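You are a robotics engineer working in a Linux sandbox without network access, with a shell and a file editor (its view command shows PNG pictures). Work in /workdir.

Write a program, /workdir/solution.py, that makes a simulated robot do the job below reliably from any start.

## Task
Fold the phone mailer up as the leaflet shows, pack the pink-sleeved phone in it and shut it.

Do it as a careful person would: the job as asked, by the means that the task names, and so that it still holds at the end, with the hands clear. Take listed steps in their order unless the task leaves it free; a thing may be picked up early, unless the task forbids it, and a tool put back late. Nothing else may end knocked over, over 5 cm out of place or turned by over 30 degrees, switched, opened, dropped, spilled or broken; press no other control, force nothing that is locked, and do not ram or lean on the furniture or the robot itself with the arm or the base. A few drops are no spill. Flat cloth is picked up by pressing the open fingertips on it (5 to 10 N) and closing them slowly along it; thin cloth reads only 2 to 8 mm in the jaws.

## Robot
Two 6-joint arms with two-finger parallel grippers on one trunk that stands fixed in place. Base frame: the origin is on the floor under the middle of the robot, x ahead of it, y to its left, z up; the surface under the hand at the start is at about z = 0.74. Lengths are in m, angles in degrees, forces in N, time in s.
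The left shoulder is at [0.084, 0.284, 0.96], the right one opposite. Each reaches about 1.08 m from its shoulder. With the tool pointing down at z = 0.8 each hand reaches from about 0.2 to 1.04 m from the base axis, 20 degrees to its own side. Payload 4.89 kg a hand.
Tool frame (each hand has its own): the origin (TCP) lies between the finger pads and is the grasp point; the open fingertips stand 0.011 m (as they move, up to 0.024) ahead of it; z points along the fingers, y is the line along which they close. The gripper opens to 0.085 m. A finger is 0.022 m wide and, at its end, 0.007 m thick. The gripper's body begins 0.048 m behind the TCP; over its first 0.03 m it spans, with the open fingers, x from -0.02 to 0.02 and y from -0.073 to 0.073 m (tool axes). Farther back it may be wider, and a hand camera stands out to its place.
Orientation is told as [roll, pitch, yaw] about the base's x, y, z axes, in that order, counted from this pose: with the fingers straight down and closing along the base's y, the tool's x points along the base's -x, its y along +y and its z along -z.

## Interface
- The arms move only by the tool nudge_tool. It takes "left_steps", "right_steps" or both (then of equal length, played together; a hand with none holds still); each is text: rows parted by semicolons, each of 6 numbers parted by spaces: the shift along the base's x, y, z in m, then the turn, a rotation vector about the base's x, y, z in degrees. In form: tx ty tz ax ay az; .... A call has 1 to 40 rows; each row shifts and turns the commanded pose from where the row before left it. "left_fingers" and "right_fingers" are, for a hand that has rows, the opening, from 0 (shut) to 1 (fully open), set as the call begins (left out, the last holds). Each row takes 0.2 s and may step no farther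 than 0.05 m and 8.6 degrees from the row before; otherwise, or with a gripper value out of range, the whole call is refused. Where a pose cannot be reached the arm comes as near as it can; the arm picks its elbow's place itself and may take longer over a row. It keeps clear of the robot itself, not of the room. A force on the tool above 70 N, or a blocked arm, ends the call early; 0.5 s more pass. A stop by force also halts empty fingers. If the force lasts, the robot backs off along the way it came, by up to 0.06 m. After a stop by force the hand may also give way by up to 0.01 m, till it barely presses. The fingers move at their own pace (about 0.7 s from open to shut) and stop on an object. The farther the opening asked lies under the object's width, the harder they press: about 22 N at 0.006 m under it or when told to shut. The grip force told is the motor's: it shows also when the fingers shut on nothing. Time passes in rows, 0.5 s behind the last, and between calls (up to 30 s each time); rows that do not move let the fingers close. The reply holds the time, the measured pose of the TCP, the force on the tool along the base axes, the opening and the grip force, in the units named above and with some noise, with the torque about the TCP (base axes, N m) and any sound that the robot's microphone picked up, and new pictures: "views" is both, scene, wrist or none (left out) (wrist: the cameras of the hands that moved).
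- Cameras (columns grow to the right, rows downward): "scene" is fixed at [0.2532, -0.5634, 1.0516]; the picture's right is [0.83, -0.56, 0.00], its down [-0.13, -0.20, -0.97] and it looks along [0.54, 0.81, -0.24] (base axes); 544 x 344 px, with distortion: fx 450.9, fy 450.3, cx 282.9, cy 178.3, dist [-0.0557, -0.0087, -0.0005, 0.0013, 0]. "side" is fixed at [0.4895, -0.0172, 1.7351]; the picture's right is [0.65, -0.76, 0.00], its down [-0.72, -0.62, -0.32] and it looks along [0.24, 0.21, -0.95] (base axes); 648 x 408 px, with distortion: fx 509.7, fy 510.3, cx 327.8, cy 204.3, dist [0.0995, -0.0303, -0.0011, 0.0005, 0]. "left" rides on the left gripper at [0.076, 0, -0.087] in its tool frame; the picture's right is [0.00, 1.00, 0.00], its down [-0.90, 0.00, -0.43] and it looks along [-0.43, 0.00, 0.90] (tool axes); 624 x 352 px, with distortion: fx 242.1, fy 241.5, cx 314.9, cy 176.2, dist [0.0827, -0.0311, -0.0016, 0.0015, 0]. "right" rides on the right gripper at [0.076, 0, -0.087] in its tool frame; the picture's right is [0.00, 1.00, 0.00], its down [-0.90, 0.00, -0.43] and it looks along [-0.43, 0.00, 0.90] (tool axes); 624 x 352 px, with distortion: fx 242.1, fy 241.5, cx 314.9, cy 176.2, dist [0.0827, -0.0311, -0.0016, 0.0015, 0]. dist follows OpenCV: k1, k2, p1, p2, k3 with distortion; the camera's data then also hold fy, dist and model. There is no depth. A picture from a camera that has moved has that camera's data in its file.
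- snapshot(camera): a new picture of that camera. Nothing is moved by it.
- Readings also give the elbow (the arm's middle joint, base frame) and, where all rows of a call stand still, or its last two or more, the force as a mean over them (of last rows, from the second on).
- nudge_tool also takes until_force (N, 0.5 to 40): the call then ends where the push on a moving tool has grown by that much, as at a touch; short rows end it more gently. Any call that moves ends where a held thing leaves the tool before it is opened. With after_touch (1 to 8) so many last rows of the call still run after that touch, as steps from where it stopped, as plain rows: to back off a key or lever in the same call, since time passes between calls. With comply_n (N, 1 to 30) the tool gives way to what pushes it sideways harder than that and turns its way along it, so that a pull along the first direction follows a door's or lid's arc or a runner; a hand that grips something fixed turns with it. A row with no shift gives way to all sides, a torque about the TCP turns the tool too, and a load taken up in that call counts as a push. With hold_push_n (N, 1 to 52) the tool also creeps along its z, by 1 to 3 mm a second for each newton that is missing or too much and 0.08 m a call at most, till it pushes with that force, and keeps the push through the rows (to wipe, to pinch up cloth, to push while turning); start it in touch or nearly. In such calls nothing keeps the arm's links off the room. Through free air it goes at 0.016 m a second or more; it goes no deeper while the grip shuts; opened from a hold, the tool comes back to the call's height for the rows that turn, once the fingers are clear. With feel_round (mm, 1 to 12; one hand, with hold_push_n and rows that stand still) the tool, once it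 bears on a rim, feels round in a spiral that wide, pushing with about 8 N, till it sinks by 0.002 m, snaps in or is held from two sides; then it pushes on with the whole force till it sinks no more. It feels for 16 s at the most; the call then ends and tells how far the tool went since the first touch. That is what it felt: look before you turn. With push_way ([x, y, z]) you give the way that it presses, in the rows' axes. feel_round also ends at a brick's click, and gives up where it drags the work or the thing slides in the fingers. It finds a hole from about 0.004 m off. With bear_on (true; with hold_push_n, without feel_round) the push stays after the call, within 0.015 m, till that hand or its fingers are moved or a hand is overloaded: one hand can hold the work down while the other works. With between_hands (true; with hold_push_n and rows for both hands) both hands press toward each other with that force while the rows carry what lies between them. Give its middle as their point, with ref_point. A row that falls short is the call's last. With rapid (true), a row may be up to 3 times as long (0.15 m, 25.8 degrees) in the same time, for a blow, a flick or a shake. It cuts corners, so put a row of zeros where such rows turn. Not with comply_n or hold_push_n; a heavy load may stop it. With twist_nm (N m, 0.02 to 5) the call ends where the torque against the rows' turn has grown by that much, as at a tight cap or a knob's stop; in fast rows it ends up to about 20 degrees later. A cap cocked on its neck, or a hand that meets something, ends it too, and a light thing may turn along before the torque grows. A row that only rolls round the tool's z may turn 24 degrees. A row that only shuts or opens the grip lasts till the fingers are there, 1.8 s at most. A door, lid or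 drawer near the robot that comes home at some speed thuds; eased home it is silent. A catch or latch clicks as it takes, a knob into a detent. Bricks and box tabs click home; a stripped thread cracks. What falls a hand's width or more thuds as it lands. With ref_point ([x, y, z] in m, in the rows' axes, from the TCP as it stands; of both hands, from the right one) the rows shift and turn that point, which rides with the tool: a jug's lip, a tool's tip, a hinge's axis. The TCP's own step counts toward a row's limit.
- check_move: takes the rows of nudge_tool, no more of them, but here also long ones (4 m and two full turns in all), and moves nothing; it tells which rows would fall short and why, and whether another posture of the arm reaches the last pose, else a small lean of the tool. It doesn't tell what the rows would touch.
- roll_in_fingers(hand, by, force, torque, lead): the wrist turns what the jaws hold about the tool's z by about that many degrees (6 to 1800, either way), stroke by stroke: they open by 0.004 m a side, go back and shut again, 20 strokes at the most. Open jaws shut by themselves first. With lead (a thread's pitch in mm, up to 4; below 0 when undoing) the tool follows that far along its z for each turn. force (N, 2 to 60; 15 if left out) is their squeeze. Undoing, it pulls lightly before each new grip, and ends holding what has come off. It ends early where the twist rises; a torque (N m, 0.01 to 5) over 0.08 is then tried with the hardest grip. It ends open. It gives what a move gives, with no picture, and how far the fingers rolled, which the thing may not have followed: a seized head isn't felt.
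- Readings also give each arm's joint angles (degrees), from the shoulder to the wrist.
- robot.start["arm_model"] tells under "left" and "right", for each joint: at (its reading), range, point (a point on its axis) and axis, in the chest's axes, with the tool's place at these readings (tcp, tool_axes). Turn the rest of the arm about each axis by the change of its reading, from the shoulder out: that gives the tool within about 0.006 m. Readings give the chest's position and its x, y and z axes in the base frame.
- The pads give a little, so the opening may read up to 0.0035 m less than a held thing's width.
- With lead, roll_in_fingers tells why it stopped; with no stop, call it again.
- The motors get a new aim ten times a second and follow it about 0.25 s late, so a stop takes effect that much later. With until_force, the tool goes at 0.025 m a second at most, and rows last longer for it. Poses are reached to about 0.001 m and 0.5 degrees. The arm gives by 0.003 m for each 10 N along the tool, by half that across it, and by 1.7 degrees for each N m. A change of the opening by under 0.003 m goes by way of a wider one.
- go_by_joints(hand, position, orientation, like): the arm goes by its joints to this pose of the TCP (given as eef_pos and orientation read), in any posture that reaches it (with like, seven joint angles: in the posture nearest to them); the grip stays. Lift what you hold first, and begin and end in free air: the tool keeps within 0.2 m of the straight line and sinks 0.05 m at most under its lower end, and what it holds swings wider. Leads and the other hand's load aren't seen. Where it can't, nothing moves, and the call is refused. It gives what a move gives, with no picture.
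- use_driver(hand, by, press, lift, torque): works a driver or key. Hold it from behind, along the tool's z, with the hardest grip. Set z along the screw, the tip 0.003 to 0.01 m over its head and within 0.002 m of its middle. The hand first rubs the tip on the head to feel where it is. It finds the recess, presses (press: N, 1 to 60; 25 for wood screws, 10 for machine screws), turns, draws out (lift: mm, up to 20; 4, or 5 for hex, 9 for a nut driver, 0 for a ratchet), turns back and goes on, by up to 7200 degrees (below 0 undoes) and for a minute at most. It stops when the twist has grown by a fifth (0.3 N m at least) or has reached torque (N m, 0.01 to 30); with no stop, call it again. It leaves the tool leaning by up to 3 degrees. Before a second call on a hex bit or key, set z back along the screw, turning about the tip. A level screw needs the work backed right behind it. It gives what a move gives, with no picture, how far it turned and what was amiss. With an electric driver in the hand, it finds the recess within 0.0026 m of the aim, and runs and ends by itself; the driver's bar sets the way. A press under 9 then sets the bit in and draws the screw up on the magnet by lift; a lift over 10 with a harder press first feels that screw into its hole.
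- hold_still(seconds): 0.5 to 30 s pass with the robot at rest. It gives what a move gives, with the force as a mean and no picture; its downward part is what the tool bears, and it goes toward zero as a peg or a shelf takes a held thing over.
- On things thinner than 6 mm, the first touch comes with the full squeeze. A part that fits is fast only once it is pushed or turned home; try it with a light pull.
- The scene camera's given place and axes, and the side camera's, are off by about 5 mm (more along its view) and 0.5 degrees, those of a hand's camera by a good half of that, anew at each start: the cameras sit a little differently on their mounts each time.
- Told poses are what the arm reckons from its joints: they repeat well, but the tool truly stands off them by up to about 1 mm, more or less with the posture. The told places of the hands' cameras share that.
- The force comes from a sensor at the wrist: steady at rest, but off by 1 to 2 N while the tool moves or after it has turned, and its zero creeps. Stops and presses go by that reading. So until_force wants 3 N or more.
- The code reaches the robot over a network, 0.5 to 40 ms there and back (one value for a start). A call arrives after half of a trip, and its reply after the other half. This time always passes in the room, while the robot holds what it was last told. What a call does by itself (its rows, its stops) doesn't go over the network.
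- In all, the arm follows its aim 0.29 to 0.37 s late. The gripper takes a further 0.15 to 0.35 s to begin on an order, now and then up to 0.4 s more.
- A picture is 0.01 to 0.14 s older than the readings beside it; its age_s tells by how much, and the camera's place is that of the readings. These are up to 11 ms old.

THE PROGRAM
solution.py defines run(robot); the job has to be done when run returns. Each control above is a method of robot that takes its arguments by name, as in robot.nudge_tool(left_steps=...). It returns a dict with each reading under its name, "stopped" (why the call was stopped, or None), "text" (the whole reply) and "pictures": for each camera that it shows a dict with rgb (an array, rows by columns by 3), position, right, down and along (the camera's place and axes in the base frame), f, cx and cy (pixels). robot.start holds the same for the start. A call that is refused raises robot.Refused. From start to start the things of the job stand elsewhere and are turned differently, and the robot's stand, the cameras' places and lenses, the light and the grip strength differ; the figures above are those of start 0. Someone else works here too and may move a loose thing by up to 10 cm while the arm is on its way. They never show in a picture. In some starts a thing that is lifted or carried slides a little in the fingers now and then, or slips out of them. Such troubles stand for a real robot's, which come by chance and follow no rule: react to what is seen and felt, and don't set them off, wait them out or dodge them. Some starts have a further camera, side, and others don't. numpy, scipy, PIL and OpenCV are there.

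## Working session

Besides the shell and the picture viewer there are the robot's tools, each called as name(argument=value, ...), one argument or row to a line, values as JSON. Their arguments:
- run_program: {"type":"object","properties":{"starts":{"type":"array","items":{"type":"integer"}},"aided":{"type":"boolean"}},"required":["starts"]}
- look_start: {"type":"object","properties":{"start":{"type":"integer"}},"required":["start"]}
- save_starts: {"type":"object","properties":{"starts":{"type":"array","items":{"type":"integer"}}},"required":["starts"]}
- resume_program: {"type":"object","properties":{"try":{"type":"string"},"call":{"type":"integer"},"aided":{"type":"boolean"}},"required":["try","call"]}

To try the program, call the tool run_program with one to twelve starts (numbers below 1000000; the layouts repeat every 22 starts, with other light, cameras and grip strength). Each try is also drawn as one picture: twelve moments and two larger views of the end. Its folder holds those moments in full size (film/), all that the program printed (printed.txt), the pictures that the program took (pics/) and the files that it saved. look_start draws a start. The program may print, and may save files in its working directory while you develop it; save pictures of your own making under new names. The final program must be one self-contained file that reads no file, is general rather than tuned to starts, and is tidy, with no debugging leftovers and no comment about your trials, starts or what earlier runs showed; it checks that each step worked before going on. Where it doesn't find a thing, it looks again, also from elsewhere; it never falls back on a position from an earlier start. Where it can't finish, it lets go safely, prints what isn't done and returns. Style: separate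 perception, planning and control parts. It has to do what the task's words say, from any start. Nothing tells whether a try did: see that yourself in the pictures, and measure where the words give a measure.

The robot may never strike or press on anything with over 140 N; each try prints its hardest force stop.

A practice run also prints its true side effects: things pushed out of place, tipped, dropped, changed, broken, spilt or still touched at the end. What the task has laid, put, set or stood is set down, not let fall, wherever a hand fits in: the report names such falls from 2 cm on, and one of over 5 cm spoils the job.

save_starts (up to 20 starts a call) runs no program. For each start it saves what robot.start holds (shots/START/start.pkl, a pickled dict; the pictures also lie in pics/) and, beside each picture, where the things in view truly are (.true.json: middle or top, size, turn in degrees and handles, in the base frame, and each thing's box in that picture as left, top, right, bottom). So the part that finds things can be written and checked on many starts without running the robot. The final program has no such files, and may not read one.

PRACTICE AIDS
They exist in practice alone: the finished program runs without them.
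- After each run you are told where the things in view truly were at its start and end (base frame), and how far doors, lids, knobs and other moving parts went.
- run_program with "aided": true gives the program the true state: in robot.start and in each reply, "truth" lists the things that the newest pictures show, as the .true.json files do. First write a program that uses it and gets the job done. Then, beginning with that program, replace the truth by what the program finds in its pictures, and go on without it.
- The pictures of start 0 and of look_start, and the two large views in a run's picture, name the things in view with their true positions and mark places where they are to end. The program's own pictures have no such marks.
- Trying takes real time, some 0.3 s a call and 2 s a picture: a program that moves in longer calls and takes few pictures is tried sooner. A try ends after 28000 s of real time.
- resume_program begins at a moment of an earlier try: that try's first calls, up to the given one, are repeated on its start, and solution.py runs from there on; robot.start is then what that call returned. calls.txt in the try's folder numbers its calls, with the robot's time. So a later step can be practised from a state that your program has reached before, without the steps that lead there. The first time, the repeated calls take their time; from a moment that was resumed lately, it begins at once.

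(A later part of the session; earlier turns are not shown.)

```bash
cd /workdir && sed -n 960,1400p solution.py
```

```text
    costs = (penalty(-depth(grid([-105, 105], [-61, 61], [0])), -5, 18 if stage == PACKING else 55)
             + penalty(-depth([pressed.point, back_wall_hold(side).point, 60 * Y]), -30, -10)
             + penalty(facing, 55, 80))
    work, hold = stage_paths(stage, side)
    for arm, paths in ((other(hand), hold), (hand, work)):
        hardest = np.zeros(len(costs))
        for variants in paths:
            left = np.isfinite(costs + hardest)
            easiest = np.min([strains(arm, poses, origins[left], yaws[left]) for poses in variants], 0)
            hardest[left] = np.maximum(hardest[left], easiest)
        costs += hardest
    left, poses = np.isfinite(costs), [pose for variants in work for pose in variants[0]]
    costs[left] += penalty(-arm_gaps(hand, poses, pressed, origins[left], yaws[left]), -210, -170)
    return costs


def cost_at(frame, stations, stage, edge):
    """The cost of this stage and of the following ones at its station, were the box in this frame."""
    return sum(station_costs(later, station.side, station.hand, frame.origin[None], vec(frame.yaw), edge)[0]
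               for later, station in enumerate(stations)
               if later >= stage and station.frame is stations[stage].frame)


def room_for(points, origins, yaws):
    """For each place of the blank: its distance from each of the points."""
    offsets = points[:, :2] - origins[:, None, :2]
    c, s = cosd(yaws)[:, None], sind(yaws)[:, None]
    x, y = np.abs(c * offsets[..., 0] + s * offsets[..., 1]), c * offsets[..., 1] - s * offsets[..., 0]
    return np.min([np.hypot(np.maximum(x - width, 0), np.maximum(np.abs(y - middle) - depth, 0))
                   for width, middle, depth in ((215, 0, 56), (154, 0, 112), (135, 110, 111), (87, 160, 114))], 0)


def spare_room(phone, blank, origins, yaws, flat):
    """For each place of the mailer: how much further off than needed the phone lies.

    The flat blank is dragged there; later, the box with its side walls spread is turned round there.
    """
    line = phone.to_base(grid([-45, 0, 45], [0], [0]))
    if not flat:
        return np.linalg.norm((line - origins[:, None])[..., :2], axis=2).min(1) - 222 - PHONE_ROOM
    return np.min([room_for(line, blank.origin + share * (origins - blank.origin),
                            blank.yaw + share * wrap(yaws - blank.yaw)).min(1) - PHONE_ROOM + 18 * (share < 1)
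                   for share in steps(0.1, 1, 0.1)], 0)


def in_the_way(phone, blank, stations, margin=0):
    first = stations[0].frame
    return any(spare_room(phone, blank, frame.origin[None], vec(frame.yaw), frame is first)[0] < margin
               for frame, _, _ in stations)


def plan_stations(blank, table, phone):
    """The stages' stations.

    Where both arms reach well, the box stays in one place and the hands take
    turns.  Else one arm does all of the work, and turns the box round between
    the stages.
    """
    places = grid(steps(20, 220, 10), np.arange(table.first + 320, table.last - 319, 25), np.arange(0, 360, 10))
    origins = np.r_[[blank.origin], table.edge.to_base(places * (1, 1, 0))]
    yaws = np.r_[blank.yaw, places[:, 2] + table.edge.yaw]
    crowded = {flat: spare_room(phone, blank, origins, yaws, flat) < 0 for flat in (True, False)}
    costs = {(stage, side, hand): station_costs(stage, side, hand, origins, yaws, table.edge)
             for stage in range(PACKING + 1) for side in (1, -1) for hand in HANDS}

    def best(costs, start):
        effort = np.linalg.norm(origins - start.origin, axis=1) / 60 + np.abs(wrap(yaws - start.yaw)) / 30
        totals = costs + effort + 2 * (effort > 0)
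        return totals.min(), Frame(origins[totals.argmin()], yaws[totals.argmin()])

    plans = []
    for side in (1, -1):
        for hand in HANDS:
            roles = [(side, hand), (-side, other(hand))] * 2 + [(-side, other(hand))]
            total = sum(costs[(stage, *role)] for stage, role in enumerate(roles))
            total, frame = best(total + 15 * crowded[True], blank)
            plans.append((total, [Station(frame, *role) for role in roles]))
            total, frame, stations = 60, blank, []
            for stage, (stage_side, _) in enumerate(roles):
                cost, frame = best(costs[stage, stage_side, hand] + 8 * crowded[stage == 0], frame)
                total += cost
                stations.append(Station(frame, stage_side, hand))
            plans.append((total, stations))
    total, stations = min(plans, key=lambda plan: plan[0])
    if np.isinf(total):
        raise Trouble('there is no place on the table where both arms can work')
    return stations


def plan_drag(blank, goal, edge, hands):
    """A hand and its poses for a stroke that drags the flat blank toward the goal, and where that leads.

    The fingertips press on an outer side wall.  The card lags behind them, so
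    they go further than it is to go.
    """
    distance, angle = blank.gap(goal)
    strokes = []
    for shorter in (1, 2, 4):
        end = blank.toward(goal, min(1, 45 / max(angle, 1), 170 / max(distance, 1)) / shorter)
        for side in (1, -1):
            first, last = (frame.to_base(130 * side * X) for frame in (blank, end))
            for camera in (0, 180):
                poses = [(first + 1.15 * share * (last - first),
                          attitude(blank.yaw + camera + 1.35 * share * (end.yaw - blank.yaw)))
                         for share in steps(0, 1, 0.125)]
                tips = np.array([point + way * axes[:, 1] for point, axes in poses for way in (-46, 46)])
                overhang = penalty(-edge.from_base(tips)[:, 0].min(), -20, -4)
                strokes += [(strain(hand, [raised(poses[0], 70 * Z), *poses, raised(poses[-1], 70 * Z)])
                             + overhang + 10 * shorter + 5 * rank, hand, poses, end)
                            for rank, hand in enumerate(hands)]
    cost, *stroke = min(strokes, key=lambda stroke: stroke[0])
    if np.isinf(cost):
        raise Trouble('the blank cannot be reached')
    return stroke


def plan_carry(box, goal, hands):
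    """A hand and its poses on the front wall that take the box toward the goal, and where that leads."""
    carries, short_way = [], wrap(goal.yaw - box.yaw)
    for turn in (short_way, short_way - np.copysign(360, short_way)):
        for reach in (1, 0.5):
            frames = [box.toward(goal, share, turn) for share in np.linspace(0, reach, 25)]
            for camera in (0, 180):
                poses = [frame.pose_to_base((vec(0, -59, 22), attitude(camera))) for frame in frames]
                carries += [(strain(hand, [raised(poses[0], 90 * Z), *poses, raised(poses[-1], 90 * Z)])
                             + abs(turn) / 20 + 20 / reach + 5 * rank, hand, poses, frames[-1])
                            for rank, hand in enumerate(hands)]
    cost, *carry = min(carries, key=lambda carry: carry[0])
    if np.isinf(cost):
        raise Trouble('the box cannot be reached')
    return carry


def plan_transfer(phone, goal, hands, leans=(0, 15, -15, 30, -30, 38, -38)):
    """A hand and its poses for taking the phone and for setting it down at the goal; or None."""
    options = []
    for lean in leans:
        for camera in (0, 180):
            grip = vec(lean * 2 / 3, 0, 8 + 11 * abs(sind(lean))), attitude(camera, lean)
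            if grip[1][2, 0] < -sind(20):
                continue
            for turn in (0, 180):
                ends = [frame.pose_to_base(grip) for frame in (phone, Frame(goal.origin, goal.yaw + turn))]
                options += [(sum(strain(hand, [end, raised(end, 85 * Z)]) for end in ends) + abs(lean) / 2
                             + np.linalg.norm(rotvec_of(ends[1][1] @ ends[0][1].T)) / 60 + 5 * rank, hand, *ends)
                            for rank, hand in enumerate(hands)]
    cost, *transfer = min(options, key=lambda option: option[0])
    return transfer if np.isfinite(cost) else None


def easy_to_pack(phone, stations):
    """Whether a hand can bring the phone to the box while it is upright enough to miss the lid's wings."""
    return plan_transfer(phone, stations[-1].frame, HANDS, (0, 15, -15)) is not None


def plan_parking(phone, table, blank, stations):
    """A bare place for the phone, out of the mailer's way and in reach; or None."""
    points = table.edge.to_base(grid(steps(70, 330, 20), steps(table.first + 110, table.last - 110, 20), [0]))
    around = grid(steps(-80, 80, 20), steps(-60, 60, 20), [0]) @ table.edge.axes.T
    own = np.abs(phone.from_base(points[:, None] + around))
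    own = (own[..., 0] < PHONE_LENGTH / 2 + 30) & (own[..., 1] < PHONE_WIDTH / 2 + 30)
    free = ((map_lookup(table.bare, points[:, None] + around) > 0.45) | own).mean(1) > 0.95
    ends = np.array([phone.origin, stations[-1].frame.origin])
    for point in sorted(points[free], key=lambda point: np.linalg.norm(point - ends)):
        place = Frame(point, table.edge.yaw)
        if (not in_the_way(place, blank, stations, margin=25)
                and min(strain(hand, [place.pose_to_base((85 * Z, attitude(180)))]) for hand in HANDS) < 3
                and easy_to_pack(place, stations) and plan_transfer(phone, place, HANDS)):
            return place
    return None


def toward_shoulder(hand, point):
    return unit((SHOULDERS[hand] - point) * (1, 1, 0))


def lookout_pose(hand, target, distance, turn=0):
    """High over the table at this distance from the shoulder, with the camera looking toward the target."""
    back = toward_shoulder(hand, target)
    point = SHOULDERS[hand] - distance * back
    return vec(*point[:2], target[2] + TRAVEL_HEIGHT), attitude(azimuth(back) + turn)


def overlook_pose(hand, target, back=80):
    """The lookout nearest to the target from which the camera has it well in view."""
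    distance = np.linalg.norm((SHOULDERS[hand] - target)[:2]) - back
    return lookout_pose(hand, target, np.clip(distance, 400, 820))


def way_round(box, start, goal):
    """The points to pass between start and goal so as to keep clear of the standing lid."""
    def clear(a, b):
        x, y, z = np.linspace(box.from_base(a), box.from_base(b), 40)[3:-3].T
        return not ((np.abs(x) < 205) & (y > -15) & (y < 245) & (z < TRAVEL_HEIGHT - 10)).any()

    level = min(start[2], goal[2]) - box.origin[2]
    ways = [[]]
    for side in (1, -1):
        front, back = (box.to_base(vec(225 * side, y, level)) for y in (-40, 265))
        ways += [[front], [back], [front, back], [back, front]]
    ways = [[start, *way, goal] for way in ways]
    return min(ways, key=lambda way: sum(np.linalg.norm(b - a) + 1000 * (not clear(a, b))
                                         for a, b in zip(way, way[1:])))[1:-1]


# ============================================================================
# Control: the arms and the cameras
# ============================================================================

MAX_OPENING = 85.0
GIVE = 0.36     # mm that an arm gives for each N
TOOL_DOWN = np.diag([-1.0, 1.0, -1.0])


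class Arms:
    """Moves the fingertips through poses of the base frame."""

    def __init__(self, robot):
        self.robot, self.reading = robot, robot.start
        self.aim = {hand: self.tcp(hand) for hand in HANDS}
        self.grip = {hand: self.opening(hand) for hand in HANDS}
        self.clicks = 0

    def tcp(self, hand):
        turn = Rotation.from_euler('xyz', self.reading[hand + '_orientation'], degrees=True)
        return 1000 * vec(*self.reading[hand + '_eef_pos']), turn.as_matrix() @ TOOL_DOWN

    def opening(self, hand):
        return np.clip(1000 * self.reading[hand + '_opening'], 0, MAX_OPENING)

    def force(self, hand):
        return vec(*self.reading[hand + '_ft_force'])

    def pose(self, hand):
        """The fingertips' commanded pose."""
        point, axes = self.aim[hand]
        return point + axes[:, 2] * tip_ahead(self.grip[hand]), axes

    def measured(self, hand):
        point, axes = self.tcp(hand)
        return point + axes[:, 2] * tip_ahead(self.opening(hand)), axes

    def take(self, reply):
        self.reading = reply
        self.clicks += sum(line.count('click') for line in re.findall(r'heard:.*', reply['text']))

    def wait(self, seconds):
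        self.take(self.robot.hold_still(seconds=seconds))

    def move(self, hand, poses, grip=None, speed=40, until_force=None):
        """Pass the poses; True if a touch of until_force ended that."""
        if grip is not None:
            self.grip[hand] = grip
        path = [self.pose(hand)]
        for pose in poses:
            path += glide(hand, path[-1], pose, speed)
        path = [(point - axes[:, 2] * tip_ahead(self.grip[hand]), axes) for point, axes in path[1:]]
        options = {} if until_force is None else {'until_force': until_force}
        if grip is not None:
            options[hand + '_fingers'] = grip / MAX_OPENING
        jolts = 0
        while path:
            held = self.aim[other(hand)]
            stop = self.send({hand: path[:40]}, options)
            options.pop(hand + '_fingers', None)
            if not stop:
                path = path[40:]
                continue
            holder_jolted = f'({other(hand)} hand)' in stop and 'left the tool' not in stop
            jolts += holder_jolted
            if 'left the tool' in stop or (holder_jolted and jolts < 3):
                path = path[int(re.search(r'row (\d+)', stop).group(1)) - 1:]
                self.recover({hand: path.pop(0), other(hand): held})
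            elif until_force and 'limit' not in stop:
                return True
            else:
                raise Trouble(stop)
        miss = np.linalg.norm(self.tcp(hand)[0] - self.aim[hand][0])
        if miss > 12 + 0.7 * np.linalg.norm(self.force(hand)):
            self.aim[hand] = self.tcp(hand)
            raise Trouble(f'the {hand} hand fell {miss:.0f} mm short')
        return False

    def steady(self, hand):
        """Let the hand come to rest in free air, and count its aim from where it then is."""
        self.move(hand, [self.pose(hand)] * 2)
        self.aim[hand] = self.tcp(hand)

    def shift(self, hand, by, **options):
        return self.move(hand, [raised(self.pose(hand), by)], **options)

    def send(self, paths, options):
        """One call with a row for each of the TCPs' poses; why it was stopped, if it was."""
        rows = {}
        for hand, path in paths.items():
            rows[hand + '_steps'] = ';'.join(
                ' '.join(f'{value:.6f}' for value in (*(b[0] - a[0]) / 1000, *rotvec_of(b[1] @ a[1].T)))
                for a, b in zip([self.aim[hand], *path], path))
        self.take(self.robot.nudge_tool(**rows, **options))
        if self.reading['stopped']:
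            self.aim = {hand: self.tcp(hand) for hand in HANDS}
        else:
            self.aim.update({hand: path[-1] for hand, path in paths.items()})
        return self.reading['stopped']

    def recover(self, goals):
        """Take up both TCPs' aims again: any stop drops them, and with that the holding hand's press."""
        for _ in range(3):
            paths = {hand: glide(hand, self.aim[hand], goal, 6) for hand, goal in goals.items()}
            rows = max(map(len, paths.values()))
            stop = self.send({hand: path + path[-1:] * (rows - len(path)) for hand, path in paths.items()}, {})
            if not stop:
                return
        raise Trouble(stop)

    def press(self, hand, force, zero):
        """Shift the hand till it feels this force."""
        for _ in range(3):
            missing = force - (self.force(hand) - zero)
            if np.abs(missing).max() < 2:
                break
            self.shift(hand, -GIVE * missing, speed=4)

    def touch_down(self, hand, height, force):
        """Lower the hand till it bears on something at about this height; that thing's true height."""
        point, axes = self.pose(hand)
        self.move(hand, [(vec(*point[:2], height + 14), axes)], speed=15)
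        zero = self.force(hand)
        if not self.shift(hand, -28 * Z, speed=1.5, until_force=4):
            raise Trouble('nothing was under the fingers')
        self.press(hand, (self.force(hand) - zero) * (1, 1, 0) + force * Z, zero)
        return self.measured(hand)[0][2]


class Cameras:
    """Takes views, and keeps what is known of each camera's mount and colour cast."""

    def __init__(self, robot):
        self.robot, self.mounts, self.greys = robot, {}, {}

    def view(self, name):
        picture = self.robot.snapshot(camera=name)['pictures'][name]
        return View(name, picture, self.mounts.get(name, np.zeros(6)), self.greys.get(name))

    def balance(self, views, blank):
        for view in views:
            if view.balance(blank):
                self.greys[view.name] = view.grey


# ============================================================================
# Control: the job
# ============================================================================

class Workplace:
    """Keeps track of the mailer and the phone, and puts them where they are needed."""

    def __init__(self, robot):
        self.arms, self.cameras = Arms(robot), Cameras(robot)
        middle = np.mean([self.arms.pose(hand)[0] for hand in HANDS], 0)
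        self.box = Frame((*middle[:2], TABLE_HEIGHT), 0)
        self.views = self.phone = self.table = self.stations = None
        self.stage, self.flat, self.rolled, self.resting = 0, True, [], set()

    @property
    def station(self):
        return self.stations[self.stage]

    def hands(self):
        """Both hands, the working one first."""
        if self.stations:
            return self.station.hand, other(self.station.hand)
        return sorted(HANDS, key=lambda hand: np.linalg.norm(SHOULDERS[hand] - self.box.origin))

    def travel(self, hand, pose, grip=None, speed=40):
        """Go to a pose of the base frame through free air."""
        way = [] if self.flat else way_round(self.box, self.arms.pose(hand)[0], pose[0])
        self.arms.move(hand, [(point, pose[1]) for point in way] + [pose], grip, speed)
        self.resting.discard(hand)

    def rest(self, hand):
        """Draw the hand back toward its shoulder, out of the other one's way."""
        if hand not in self.resting:
            self.travel(hand, lookout_pose(hand, self.box.origin, 400))
            self.resting.add(hand)

    def look_from(self, hand, pose):
        self.rest(other(hand))
        self.travel(hand, pose, grip=MAX_OPENING)
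        return self.look(hand)

    def look(self, hand):
        self.arms.steady(hand)
        return self.cameras.view(hand)

    def seek(self, find, views, what):
        """What `find` makes of the views; till it succeeds, the hands add views from other places."""
        lookouts = [(hand, lookout_pose(hand, self.box.origin, distance, turn))
                    for hand in self.hands() for distance in (480, 680) for turn in (0, -55, -110, 55, 110)]
        lookouts = [(hand, pose) for hand, pose in lookouts if strain(hand, [pose]) < 10]
        while (found := find(views)) is None:
            if not lookouts:
                raise Trouble(f'{what} was not found')
            views.append(self.look_from(*lookouts.pop(0)))
        return found

    def survey(self):
        height = self.box.origin[2]
        self.views = [self.cameras.view(name) for name in (*HANDS, 'scene')]
        self.box = self.seek(lambda views: find_blank(views, height), self.views, 'the mailer')
        self.cameras.balance(self.views, self.box)
        self.table = self.seek(lambda views: find_table(views, self.box), self.views, "the table's edge")
        self.locate_box()
        self.locate_phone(self.views)
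        self.stations = plan_stations(self.box, self.table, self.phone)

    def track_box(self, view, distance, angle):
        """Update the box's frame from the view; False if the box is not near where it was."""
        edges = blank_edges() if self.flat else tray_edges(self.rolled)
        frame, (agreeing,) = fit_edges([view], edges, search_edges(view, edges, self.box, distance, angle))
        if agreeing < (25 if self.flat else 12):
            return False
        self.box = frame
        if self.flat:
            self.cameras.balance([view], frame)
        return True

    def locate_box(self, hand=None):
        """Find the box from high above, also if it has been moved."""
        def find(views):
            if self.track_box(views[-1], 40, 16) or self.track_box(views[-1], 128, 44):
                return self.box
            if self.flat and (blank := find_blank(views, self.box.origin[2])):
                self.box = blank
                return self.box if self.track_box(views[-1], 24, 8) else None
            return None

        hand = hand or self.hands()[0]
        pose = overlook_pose(hand, self.box.to_base(55 * Y))
        front = self.box.pose_to_base(inside_view())
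        if not self.flat and strain(hand, [front]) < 20:
```

```bash
cd /workdir && sed -n 1400,1853p solution.py
```

```text
        if not self.flat and strain(hand, [front]) < 20:
            pose = front
        self.seek(find, [self.look_from(hand, pose)], 'the mailer')

    def locate_phone(self, views):
        """Find the phone roughly in the views, then exactly from above."""
        height = self.box.origin[2]

        def find(views):
            sightings = list(filter(None, (find_phone(view, height) for view in views if view not in used)))
            used.extend(views)
            for sighting in sorted(sightings, key=lambda sighting: not sighting.whole):
                if found := self.look_at_phone(sighting.frame.origin):
                    return found
            return None

        used = []
        self.phone = self.seek(find, views, 'the phone')

    def look_at_phone(self, near):
        """The phone's frame, if a hand sees all of it around this point."""
        for back in (70, 20, 150):
            hand = min(HANDS, key=lambda hand: np.linalg.norm(SHOULDERS[hand] - near) + 150 * (hand in self.resting))
            pose, height = overlook_pose(hand, near, back), self.box.origin[2]
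            if not self.flat and (np.abs(self.box.from_base(near)[:2]) < (100, 56)).all():
                hand, pose, height = self.station.hand, self.box.pose_to_base(inside_view()), height + CARD
            sighting = find_phone(self.look_from(hand, pose), height)
            if sighting is None:
                return None
            if sighting.whole and np.linalg.norm(sighting.frame.origin - near) < 60:
                return sighting.frame
            near = sighting.frame.origin
        return None

    def is_packed(self, phone):
        corners = phone.to_base(grid([-0.5, 0.5], [-0.5, 0.5], [0]) * (PHONE_LENGTH, PHONE_WIDTH, 0))
        return (np.abs(self.box.from_base(corners)[:, :2]) < (86, 50)).all()

    def clear_the_way(self):
        """Park the phone elsewhere if it lies where the mailer has to go, or is awkward to reach."""
        def find(views):
            table = find_table(views, self.box)
            return table and plan_parking(self.phone, table, self.box, self.stations)

        if in_the_way(self.phone, self.box, self.stations):
            self.bring_phone(self.seek(find, self.views, 'a free place for the phone'))
        elif not easy_to_pack(self.phone, self.stations) and (place := find(self.views)):
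            self.bring_phone(place)

    def bring_phone(self, goal, above=80 * Z):
        """Set the phone down at the goal, coming from this point above it."""
        for _ in range(5):
            self.phone = self.look_at_phone(self.phone.origin)
            if self.phone is None:
                self.locate_phone([self.cameras.view('scene')])
            transfer = plan_transfer(self.phone, goal, sorted(HANDS, key=lambda hand: hand in self.resting))
            if transfer is None:
                raise Trouble('the phone is out of reach')
            if self.transfer_phone(*transfer, above):
                self.phone = goal
                return
        raise Trouble('the phone could not be carried')

    def transfer_phone(self, hand, take, put, above):
        """False if the fingers missed the phone or lost it."""
        def holding():
            return abs(self.arms.opening(hand) - PHONE_WIDTH) < 5

        arms = self.arms
        self.rest(other(hand))
        self.travel(hand, raised(take, 80 * Z), grip=MAX_OPENING)
        arms.move(hand, [raised(take, 24 * Z)])
        if not arms.move(hand, [take], speed=4, until_force=7):
            arms.move(hand, [take] * 5, grip=PHONE_WIDTH - 7)
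        if holding():
            arms.move(hand, [raised(take, 80 * Z)], speed=20)
        if holding():
            self.travel(hand, raised(put, above), speed=25)
        carried = holding()
        if carried:
            arms.move(hand, [raised(put, 12 * Z)], speed=12)
            carried = holding()
        if carried:
            arms.move(hand, [raised(put, -5 * Z)], speed=1.5, until_force=3.5)
        arms.move(hand, [arms.pose(hand)] * 4, grip=max(PHONE_WIDTH + 10, arms.opening(hand)))
        arms.move(hand, [raised(arms.pose(hand), 20 * Z), raised(arms.pose(hand), above)], speed=20)
        return carried

    def settle(self, slack=5):
        """Bring the box to the stage's station, unless the arms can work nearly as well where it lies."""
        def cost(frame):
            return cost_at(frame, self.stations, self.stage, self.table.edge)

        best = cost(self.station.frame) if self.flat else np.inf
        for stroke in range(24):
            if cost(self.box) < best + (4 + stroke if stroke else slack):
                return
            goal = Frame((*self.station.frame.origin[:2], self.box.origin[2]), self.station.frame.yaw)
            self.locate_box(self.drag(goal) if self.flat else self.carry(goal))
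        raise Trouble('the mailer could not be brought within reach')

    def drag(self, goal):
        hand, poses, end = plan_drag(self.box, goal, self.table.edge, self.hands())
        self.rest(other(hand))
        self.travel(hand, raised(poses[0], 70 * Z), grip=MAX_OPENING)
        self.arms.touch_down(hand, self.box.origin[2] + CARD, 11)
        level = self.arms.pose(hand)[0][2]
        self.arms.move(hand, [(vec(*point[:2], level), axes) for point, axes in poses[1:]], speed=12)
        self.arms.shift(hand, 12 * Z, speed=6)
        self.arms.shift(hand, 60 * Z)
        self.box = end
        return hand

    def carry(self, goal):
        hand, poses, end = plan_carry(self.box, goal, self.hands())
        self.rest(other(hand))
        self.travel(hand, raised(poses[0], 90 * Z), grip=40)
        self.arms.move(hand, [poses[0]], speed=15)
        self.arms.move(hand, [poses[0]] * 4, grip=0)
        if self.arms.opening(hand) > 1.5:
            self.arms.move(hand, [raised(pose, 16 * Z) for pose in poses], speed=12)
            self.arms.move(hand, [poses[-1]], speed=4)
            self.box = end
        self.arms.move(hand, [self.arms.pose(hand)] * 3, grip=30)
        self.arms.shift(hand, 90 * Z, speed=20)
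        return hand

    def calibrate(self):
        """Feel the table's height, and learn from the flat blank how the working hands' cameras sit."""
        roles = {station.hand: station.side for station in self.stations[::-1]}
        for _ in range(3):
            self.settle()
            views, heights = [], []
            for hand, side in roles.items():
                views += [self.look_from(hand, pose) for pose in map(self.box.pose_to_base, survey_poses(side))
                          if strain(hand, [pose]) < 20]
                self.travel(hand, self.box.pose_to_base((vec(40 * side, 0, 60), attitude(FRONT))), grip=0)
                heights.append(self.arms.touch_down(hand, self.box.origin[2] + CARD, 5) - CARD)
                self.arms.shift(hand, 80 * Z)
            self.cameras.balance(views, self.box)
            frame = Frame((*self.box.origin[:2], np.mean(heights)), self.box.yaw)
            frame, agreeing = fit_edges(views, blank_edges(), search_edges(views[0], blank_edges(), frame, 16, 4), True)
            if min(agreeing) > 30:
                self.box = frame
                self.cameras.mounts.update({view.name: view.mount for view in views})
                return
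            self.locate_box()
        raise Trouble("the blank's edges could not be measured")


class Job(Workplace):
    """The folds, each with a check, while the other hand pins the box down."""

    def __init__(self, robot):
        super().__init__(robot)
        self.holder = None

    def steps(self):
        """What is to be done, in the leaflet's order."""
        ears, side = ('fold in two ears', self.fold_ears), ('roll and lock a side wall', self.roll_side)
        wing = ('fold a wing of the lid', self.fold_wing)
        turns = [('go to the other side', partial(self.begin_stage, stage)) for stage in range(PACKING)]
        return [('find the mailer and the phone', self.survey), ('make room', self.clear_the_way),
                ('lay the blank within reach', self.calibrate),
                ('raise the back wall', partial(self.raise_wall, back_wall_fold, back_wall_hold)),
                ('raise the front wall', partial(self.raise_wall, front_wall_fold, front_wall_hold)),
                ears, turns[1], ears, side, turns[2], side, wing, turns[3], wing,
                ('fold the tuck flap', self.fold_flap), ('pack the phone', self.pack_phone),
                ('shut the lid', self.shut_lid)]

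    # ---- the working hand

    def work(self, *moves):
        for move in moves:
            self.arms.move(self.station.hand, list(map(self.box.pose_to_base, move.poses)), move.grip, move.speed)
            if move.dwell:
                self.arms.wait(move.dwell)

    def felt(self):
        """The force on the working hand, in the box's axes."""
        return self.arms.force(self.station.hand) @ self.box.axes

    def park(self, pose=None, grip=0):
        """Take the working hand to its parking place, and turn it there like the pose."""
        hand = self.station.hand
        point, axes = self.box.pose_to_base(park_pose(self.station.side))
        if hand in self.resting or self.holder is None:
            self.travel(hand, (point, axes), grip)
        present = self.arms.pose(hand)[1]
        self.arms.move(hand, [(point, present), (point, axes if pose is None else self.box.axes @ pose[1])], grip)

    def perform(self, moves):
        """Work through moves that begin afresh from the parking place."""
        self.park(moves[0].poses[0], moves[0].grip)
        self.work(*moves)

    def easiest(self, fold):
        """The variant of a fold in the fingers that the working arm reaches better."""
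        side, hand = self.station.side, self.station.hand
        return min((fold(side, flip) for flip in (0, 180)), key=lambda variant: strain(
            hand, poses_via(park_pose(side)[0], sum(variant, [])), self.box))

    # ---- the holding hand

    def hold(self, kind):
        """Pin the box down with this kind of hold, and measure where it then lies."""
        if self.holder and self.holder[1] is kind:
            return
        for _ in range(6):
            self.release()
            self.park()
            if not self.track_box(self.look(self.station.hand), 24, 8):
                self.locate_box()
            before = self.box
            self.settle(slack=22)
            if self.box is before and self.pin(kind):
                seen = self.track_box(self.cameras.view(self.station.hand), 12, 4)
                distance, angle = self.box.gap(before)
                if seen and distance < 6 and angle < 3:
                    return
        raise Trouble('the box could not be held')

    def pin(self, kind):
        """False if the holding finger does not bear where the box should be."""
        arms, hand, hold = self.arms, other(self.station.hand), kind(self.station.side)
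        above, near, down = (self.box.pose_to_base(move.poses[0]) for move in hold_moves(hold))
        self.travel(hand, (self.box.to_base(wait_point(self.station.side)), above[1]), grip=0)
        arms.steady(hand)
        self.holder = hand, kind
        arms.move(hand, [above])
        arms.move(hand, [near], speed=10)
        zero = arms.force(hand)
        arms.move(hand, [down], speed=3)
        arms.press(hand, self.box.axes @ hold.force, zero)
        return abs(arms.measured(hand)[0][2] - (down[0][2] + 3)) < 3.5 and (arms.force(hand) - zero)[2] > 20

    def release(self):
        if self.holder:
            (hand, kind), self.holder = self.holder, None
            above, axes = self.box.pose_to_base(hold_moves(kind(self.station.side))[0].poses[0])
            point = self.arms.measured(hand)[0]
            self.arms.move(hand, [(point, axes), (point + 12 * Z, axes)], speed=8)
            self.arms.move(hand, [(above, axes), (self.box.to_base(wait_point(self.station.side)), axes)])

    # ---- the steps

    def begin_stage(self, stage):
        self.park()
        self.release()
        self.stage = stage
        self.settle()

    def lift_edge(self, lift):
        """Lift a panel by its edge, far enough that it stays a little raised."""
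        for force in lift.force * vec(1, 1.15, 1.3):
            self.perform(lift.approach())
            zero, squeeze = self.felt(), 0.3 * force
            for _ in range(5):
                self.work(Move([lift.pose(0, squeeze)], speed=5))
                missing = force - (self.felt() - zero) @ lift.normal
                if abs(missing) < 1.5:
                    break
                squeeze += np.clip(0.42 * missing, -3, 3)
            self.work(lift.lift(squeeze))
            loaded = self.felt()
            self.work(lift.leave())
            if np.linalg.norm(self.felt() - loaded) > 2.5:
                return
        raise Trouble('the finger kept losing the edge')

    def overfold(self, overfold):
        """Press the wall till it truly is at the overfold's angle; False if no wall is felt."""
        hand, angle, zero = self.station.hand, overfold.top + 6, self.felt()
        self.work(overfold.sweep(overfold.start, angle))
        for _ in range(4):
            missing = overfold.top - overfold.wall_angle(self.box.pose_from_base(self.arms.measured(hand)))
            if missing < 1.5 or angle > overfold.top + 24:
                break
            further = min(10, 1.4 * missing)
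            self.work(Move([overfold.pose(angle + further / 2), overfold.pose(angle + further)]))
            angle += further
        pressed = np.linalg.norm(self.felt() - zero) > 5
        if pressed:
            self.arms.wait(25)
        self.work(overfold.sweep(angle, 75))
        return pressed

    def raise_wall(self, kind, hold):
        self.hold(hold)
        self.flat = False
        fold = kind(self.station.side)
        for _ in range(3):
            self.lift_edge(fold.lift)
            zero = self.felt()
            self.work(*fold.rise)
            if np.linalg.norm(self.felt() - zero) > 14:
                raise Trouble('the wall jams instead of rising')
            raised_up = self.overfold(fold.overfold)
            self.work(fold.leave)
            if raised_up:
                return
        raise Trouble('the wall did not rise')

    def fold_ears(self):
        """Sweep both ears of the side in, till each can be felt standing where the side wall will cover it."""
        self.hold(main_hold(self.stage))
        ends = [-1, 1]
        for _ in range(3):
            for end in ends:
                self.perform(ear_moves(self.station.side, end))
            ends = [end for end in (1, -1) if not self.press_ear(end)]
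            if not ends:
                return
        raise Trouble('an ear did not stay folded')

    def press_ear(self, end):
        approach, press, leave = upright_moves(self.station.side, end)
        self.perform([approach])
        zero = self.felt()
        self.work(press)
        felt = (self.felt() - zero)[2] > 2.5
        self.work(leave)
        return felt

    def roll_side(self):
        self.hold(base_hold)
        side = self.station.side
        self.lift_edge(side_lift(side))
        self.work(*side_raise_moves(side))
        clicks = self.arms.clicks
        upright = False
        for _ in range(3):
            self.perform([Move([astride_side(side, 115, 90, 0, 35)], grip=35)] if upright else side_roll_moves(side))
            self.pinch_side()
            upright = self.seat_side()
            if upright and self.arms.clicks >= clicks + 2:
                self.rolled.append(side)
                return
        raise Trouble("the side wall's tabs did not click into their slots")

    def pinch_side(self):
        """Pinch the side wall together; where its tabs drag on the base, lift them a little."""
        moves = side_pinch_moves(self.station.side)
        self.work(*moves)
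        pose = moves[-1].poses[-1]
        for _ in range(3):
            if self.arms.opening(self.station.hand) > 11:
                pose = raised(pose, 2.5 * Z)
                self.work(Move([pose] * 3, grip=0))
        self.work(Move([pose] * 3, grip=13), Move([pose] * 3, grip=24), Move([raised(pose, 80 * Z)]))

    def seat_side(self):
        """Press on the side wall; False if its top is not felt."""
        over, near, down, leave = side_seat_moves(self.station.side)
        self.perform([over, near])
        zero = self.felt()
        self.work(down)
        felt = (self.felt() - zero)[2] > 5
        self.work(leave)
        return felt

    def fold_in_fingers(self, fold):
        self.hold(base_hold)
        for _ in range(3):
            take, rest = self.easiest(fold)
            self.perform(take)
            if 1.5 < self.arms.opening(self.station.hand) < 5:
                return self.work(*rest)
            self.work(Move(take[-1].poses, grip=take[0].grip), Move(take[0].poses[::-1]))
        raise Trouble('the fingers did not get hold of the panel')

    def fold_wing(self):
        self.fold_in_fingers(wing_fold)

    def fold_flap(self):
        self.fold_in_fingers(flap_fold)

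    def pack_phone(self):
        self.begin_stage(PACKING)
        for _ in range(3):
            goal = Frame(self.box.to_base(vec(0, -3, CARD)), self.box.yaw)
            self.bring_phone(goal, self.box.axes @ vec(0, -25, 80))
            if (phone := self.look_at_phone(goal.origin)) and self.is_packed(phone):
                return
        raise Trouble('the phone does not lie in the box')

    def shut_lid(self):
        side = self.station.side
        for _ in range(3):
            self.hold(rim_hold)
            self.perform(shutting(side).swing)
            self.tuck_flap()
            self.work(*shutting(side).press)
            self.park()
            self.release()
            self.rest(other(self.station.hand))
            self.arms.wait(5)
            view = self.look(self.station.hand)
            self.track_box(view, 24, 8)
            if looks_shut(view, self.box):
                return
        raise Trouble('the lid does not stay shut')

    def tuck_flap(self):
        """Lower the flap inside of the front wall; where it lands on the wall, bend it further."""
        zero = self.felt()
        for lead in (3, 7, 11):
            tuck = shutting(self.station.side, lead).tuck
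            self.work(tuck)
            if (self.felt() - zero)[2] < 10:
                return
            self.work(tuck._replace(poses=tuck.poses[::-1]))
        raise Trouble('the flap does not go into the box')

    def attempt(self, step):
        """Do the step; if it runs into trouble, let go and begin it once more."""
        try:
            step()
        except Trouble as trouble:
            print(f'Beginning a step again: {trouble}.')
            self.let_go()
            step()

    def let_go(self):
        """Leave everything lying, with both hands clear."""
        first, second = self.hands()
        for action in (partial(self.withdraw, first), partial(self.rest, first), self.release,
                       partial(self.withdraw, second), partial(self.rest, second)):
            with suppress(Trouble, self.arms.robot.Refused):
                action()

    def withdraw(self, hand):
        """Set down or let go of what the hand holds, and raise it above the lid."""
        arms = self.arms
        if arms.opening(hand) > arms.grip[hand] + 1.5:
            if arms.opening(hand) > PHONE_WIDTH - 5:
                arms.shift(hand, -TRAVEL_HEIGHT * Z, speed=5, until_force=4)
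            arms.move(hand, [arms.measured(hand)] * 4, grip=min(arms.opening(hand) + 12, MAX_OPENING))
        height = arms.pose(hand)[0][2] - self.box.origin[2]
        if height < TRAVEL_HEIGHT - 5:
            arms.shift(hand, (TRAVEL_HEIGHT - height) * Z, speed=15)


def run(robot):
    job = Job(robot)
    todo = job.steps()
    try:
        while todo:
            job.attempt(todo[0][1])
            todo.pop(0)
        print('The phone is packed and the mailer is shut.')
    except (Trouble, robot.Refused) as trouble:
        print(f'Stopped: {trouble}. Not done: {"; ".join(name for name, _ in todo)}.')
    job.let_go()
```

run_program(
  starts=[224,226,228,231,241,221,222,225,236,220,233,237],
)

```text
start 224: the program ran to its end; ended at 966 s after 435 calls; force stops 0; side effects: none; picture: runs/057_start224/film.png
truly, at the start (base frame, m): phone mailer middle [0.607, 0.386, 0.741], turned -50.0 degrees; pink-sleeved phone middle [0.325, 0.658, 0.75], turned -106.0 degrees; phone mailer inside top [0.61, 0.388, 0.743], turned -50.0 degrees; phone mailer right front ear middle [0.625, 0.235, 0.741], turned to -0.0 degrees (shut 90.0, open 0.0); phone mailer front wall middle [0.542, 0.33, 0.741], turned to 0.0 degrees (shut 90.0, open 0.0); phone mailer right wall top middle [0.711, 0.264, 0.741], turned to 0.0 degrees (shut 90.0, open 0.0); phone mailer right outer wall middle [0.692, 0.287, 0.741], turned to -0.0 degrees (shut 90.0, open 0.0); phone mailer right inner wall middle [0.73, 0.242, 0.741], turned to 0.0 degrees (shut 90.0, open 0.0)
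truly, at the end (base frame, m): phone mailer middle [0.616, 0.367, 0.741], turned 63.0 degrees; pink-sleeved phone middle [0.618, 0.367, 0.753], turned -26.0 degrees; phone mailer inside top [0.612, 0.369, 0.743], turned 63.0 degrees; phone mailer back wall middle [0.564, 0.393, 0.768], turned to 91.4 degrees (shut 90.0, open 0.0); phone mailer left wall top middle [0.571, 0.277, 0.795], turned to 88.1 degrees (shut 90.0, open 0.0); phone mailer lid middle [0.616, 0.367, 0.794], turned to 88.7 degrees (shut 90.0, open 0.0); phone mailer left back ear middle [0.542, 0.292, 0.766], turned to 89.5 degrees (shut 90.0, open 0.0); phone mailer left lid wing middle [0.577, 0.287, 0.775], turned to 100.4 degrees (shut 90.0, open 0.0); phone mailer left inner wall middle [0.572, 0.281, 0.769], turned to 91.1 degrees (shut 90.0, open 0.0); phone mailer left outer wall middle [0.569, 0.274, 0.768], turned to 89.5 degrees (shut 90.0, open 0.0); phone mailer right wall top middle [0.661, 0.456, 0.795], turned to 88.5 degrees (shut 90.0, open 0.0); phone mailer left front ear middle [0.601, 0.262, 0.767], turned to 89.5 degrees (shut 90.0, open 0.0); phone mailer right back ear middle [0.632, 0.471, 0.766], turned to 89.5 degrees (shut 90.0, open 0.0); phone mailer right lid wing middle [0.657, 0.445, 0.775], turned to 100.4 degrees (shut 90.0, open 0.0); phone mailer tuck flap middle [0.666, 0.341, 0.771], turned to 90.8 degrees (shut 90.0, open 0.0); phone mailer right inner wall middle [0.659, 0.453, 0.769], turned to 90.7 degrees (shut 90.0, open 0.0)
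truly, parts that move: phone mailer right front ear turns from 90 (shut) to 0 (open) degrees: -0 at the start, -40.4 to 159.9 on the way, 89.5 at the end; phone mailer front wall turns from 90 (shut) to 0 (open) degrees: 0 at the start, 0 to 149.6 on the way, 88.9 at the end; phone mailer right wall top turns from 90 (shut) to 0 (open) degrees: 0 at the start, 0 to 99 on the way, 88.5 at the end; phone mailer right outer wall turns from 90 (shut) to 0 (open) degrees: -0 at the start, -0.1 to 90.8 on the way, 89.5 at the end; phone mailer right inner wall turns from 90 (shut) to 0 (open) degrees: 0 at the start, 0 to 108.5 on the way, 90.7 at the end; phone mailer left outer wall turns from 90 (shut) to 0 (open) degrees: -0 at the start, -0 to 90.7 on the way, 89.5 at the end; phone mailer left wall top turns from 90 (shut) to 0 (open) degrees: 0 at the start, 0 to 99 on the way, 88.1 at the end; phone mailer left front ear turns from 90 (shut) to 0 (open) degrees: -0 at the start, -40.4 to 160.9 on the way, 89.5 at the end
The phone is packed and the mailer is shut.

start 226: the program ran to its end; ended at 1019 s after 491 calls; force stops 0; side effects: none; picture: runs/057_start226/film.png
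truly, at the start (base frame, m): phone mailer middle [0.436, -0.632, 0.741], turned -109.0 degrees; pink-sleeved phone middle [0.694, -0.31, 0.75], turned -59.0 degrees; phone mailer inside top [0.439, -0.633, 0.743], turned -109.0 degrees; phone mailer right front ear middle [0.315, -0.723, 0.741], turned to -0.0 degrees (shut 90.0, open 0.0); phone mailer right inner wall middle [0.374, -0.811, 0.741], turned to 0.0 degrees (shut 90.0, open 0.0); phone mailer right wall top middle [0.383, -0.783, 0.741], turned to 0.0 degrees (shut 90.0, open 0.0); phone mailer right outer wall middle [0.393, -0.755, 0.741], turned to -0.0 degrees (shut 90.0, open 0.0); phone mailer front wall middle [0.355, -0.604, 0.741], turned to 0.0 degrees (shut 90.0, open 0.0); phone mailer right back ear middle [0.474, -0.778, 0.741], turned to 0.0 degrees (shut 90.0, open 0.0); phone mailer back wall middle [0.517, -0.66, 0.741], turned to -0.0 degrees (shut 90.0, open 0.0); phone mailer right lid wing middle [0.561, -0.793, 0.741], turned to 0.0 degrees (shut 90.0, open 0.0); phone mailer left front ear middle [0.397, -0.485, 0.741], turned to -0.0 degrees (shut 90.0, open 0.0); orange cloth middle [0.494, -1.019, 0.757], its own corners [[0.462, -1.025, 0.741], [0.439, -1.091, 0.741], [0.464, -1.075, 0.767], [0.479, -1.023, 0.8]], 16% lying open; phone mailer lid middle [0.596, -0.687, 0.741], turned to -0.0 degrees (shut 90.0, open 0.0); phone mailer left outer wall middle [0.478, -0.509, 0.741], turned to -0.0 degrees (shut 90.0, open 0.0); phone mailer left wall top middle [0.488, -0.481, 0.741], turned to 0.0 degrees (shut 90.0, open 0.0)
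truly, at the end (base frame, m): phone mailer middle [0.582, -0.387, 0.741], turned -96.0 degrees; pink-sleeved phone middle [0.581, -0.385, 0.753], turned 174.0 degrees; phone mailer inside top [0.586, -0.388, 0.743], turned -96.0 degrees; phone mailer tuck flap middle [0.526, -0.381, 0.771], turned to 90.9 degrees (shut 90.0, open 0.0); phone mailer lid middle [0.582, -0.387, 0.794], turned to 88.6 degrees (shut 90.0, open 0.0); phone mailer front wall middle [0.523, -0.381, 0.768], turned to 88.9 degrees (shut 90.0, open 0.0); phone mailer right wall top middle [0.571, -0.487, 0.795], turned to 89.0 degrees (shut 90.0, open 0.0); phone mailer right front ear middle [0.538, -0.483, 0.767], turned to 89.5 degrees (shut 90.0, open 0.0); phone mailer right lid wing middle [0.571, -0.475, 0.776], turned to 100.5 degrees (shut 90.0, open 0.0); phone mailer left wall top middle [0.593, -0.288, 0.795], turned to 89.1 degrees (shut 90.0, open 0.0); phone mailer right inner wall middle [0.571, -0.483, 0.769], turned to 90.2 degrees (shut 90.0, open 0.0); phone mailer right outer wall middle [0.57, -0.49, 0.768], turned to 89.5 degrees (shut 90.0, open 0.0); phone mailer left front ear middle [0.56, -0.284, 0.767], turned to 89.9 degrees (shut 90.0, open 0.0); phone mailer left lid wing middle [0.591, -0.299, 0.776], turned to 100.4 degrees (shut 90.0, open 0.0); phone mailer left inner wall middle [0.593, -0.292, 0.769], turned to 90.1 degrees (shut 90.0, open 0.0); phone mailer left outer wall middle [0.594, -0.284, 0.768], turned to 89.5 degrees (shut 90.0, open 0.0)
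truly, parts that move: phone mailer right front ear turns from 90 (shut) to 0 (open) degrees: -0 at the start, -42.4 to 161.1 on the way, 89.5 at the end; phone mailer right inner wall turns from 90 (shut) to 0 (open) degrees: 0 at the start, 0 to 109.3 on the way, 90.2 at the end; phone mailer right wall top turns from 90 (shut) to 0 (open) degrees: 0 at the start, -0.9 to 99.2 on the way, 89 at the end; phone mailer right outer wall turns from 90 (shut) to 0 (open) degrees: -0 at the start, -0 to 90.8 on the way, 89.5 at the end; phone mailer front wall turns from 90 (shut) to 0 (open) degrees: 0 at the start, 0 to 150.1 on the way, 88.9 at the end; phone mailer right back ear turns from 90 (shut) to 0 (open) degrees: 0 at the start, -56.6 to 165.2 on the way, 89.5 at the end; phone mailer back wall turns from 90 (shut) to 0 (open) degrees: -0 at the start, -0 to 154 on the way, 91.4 at the end; phone mailer right lid wing turns from 90 (shut) to 0 (open) degrees: 0 at the start, -1.1 to 172 on the way, 100.5 at the end
The phone is packed and the mailer is shut.

start 228: the program ran to its end; ended at 1115 s after 518 calls; force stops 0; side effects: none; picture: runs/057_start228/film.png
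truly, at the start (base frame, m): phone mailer middle [0.479, -0.571, 0.741], turned -108.0 degrees; pink-sleeved phone middle [0.674, -0.317, 0.75], turned -116.0 degrees; phone mailer inside top [0.482, -0.572, 0.743], turned -108.0 degrees; phone mailer front wall middle [0.397, -0.545, 0.741], turned to 0.0 degrees (shut 90.0, open 0.0); phone mailer left front ear middle [0.436, -0.426, 0.741], turned to -0.0 degrees (shut 90.0, open 0.0); phone mailer left outer wall middle [0.518, -0.447, 0.741], turned to -0.0 degrees (shut 90.0, open 0.0); phone mailer left wall top middle [0.527, -0.419, 0.741], turned to 0.0 degrees (shut 90.0, open 0.0); phone mailer right front ear middle [0.36, -0.666, 0.741], turned to -0.0 degrees (shut 90.0, open 0.0); phone mailer left inner wall middle [0.536, -0.391, 0.741], turned to 0.0 degrees (shut 90.0, open 0.0); phone mailer back wall middle [0.56, -0.597, 0.741], turned to -0.0 degrees (shut 90.0, open 0.0); phone mailer right outer wall middle [0.439, -0.695, 0.741], turned to -0.0 degrees (shut 90.0, open 0.0); phone mailer left back ear middle [0.597, -0.477, 0.741], turned to 0.0 degrees (shut 90.0, open 0.0); phone mailer right wall top middle [0.43, -0.724, 0.741], turned to 0.0 degrees (shut 90.0, open 0.0); phone mailer right inner wall middle [0.421, -0.752, 0.741], turned to 0.0 degrees (shut 90.0, open 0.0); phone mailer right back ear middle [0.521, -0.717, 0.741], turned to 0.0 degrees (shut 90.0, open 0.0); phone mailer lid middle [0.64, -0.622, 0.741], turned to -0.0 degrees (shut 90.0, open 0.0)
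truly, at the end (base frame, m): phone mailer middle [0.654, -0.416, 0.741], turned -87.0 degrees; pink-sleeved phone middle [0.653, -0.417, 0.753], turned -177.0 degrees; phone mailer inside top [0.658, -0.415, 0.743], turned -87.0 degrees; phone mailer tuck flap middle [0.598, -0.418, 0.771], turned to 91.0 degrees (shut 90.0, open 0.0); phone mailer front wall middle [0.595, -0.419, 0.768], turned to 88.9 degrees (shut 90.0, open 0.0); phone mailer lid middle [0.654, -0.416, 0.794], turned to 88.6 degrees (shut 90.0, open 0.0); phone mailer left wall top middle [0.649, -0.316, 0.795], turned to 88.8 degrees (shut 90.0, open 0.0); phone mailer left front ear middle [0.616, -0.317, 0.767], turned to 89.8 degrees (shut 90.0, open 0.0); phone mailer right wall top middle [0.659, -0.516, 0.795], turned to 89.7 degrees (shut 90.0, open 0.0); phone mailer left lid wing middle [0.648, -0.327, 0.776], turned to 100.5 degrees (shut 90.0, open 0.0); phone mailer right lid wing middle [0.657, -0.504, 0.776], turned to 100.5 degrees (shut 90.0, open 0.0); phone mailer left inner wall middle [0.649, -0.319, 0.769], turned to 90.4 degrees (shut 90.0, open 0.0); phone mailer left outer wall middle [0.649, -0.312, 0.768], turned to 89.5 degrees (shut 90.0, open 0.0); phone mailer right inner wall middle [0.659, -0.512, 0.769], turned to 89.5 degrees (shut 90.0, open 0.0); phone mailer right outer wall middle [0.659, -0.519, 0.768], turned to 89.5 degrees (shut 90.0, open 0.0); phone mailer left back ear middle [0.681, -0.314, 0.766], turned to 89.8 degrees (shut 90.0, open 0.0)
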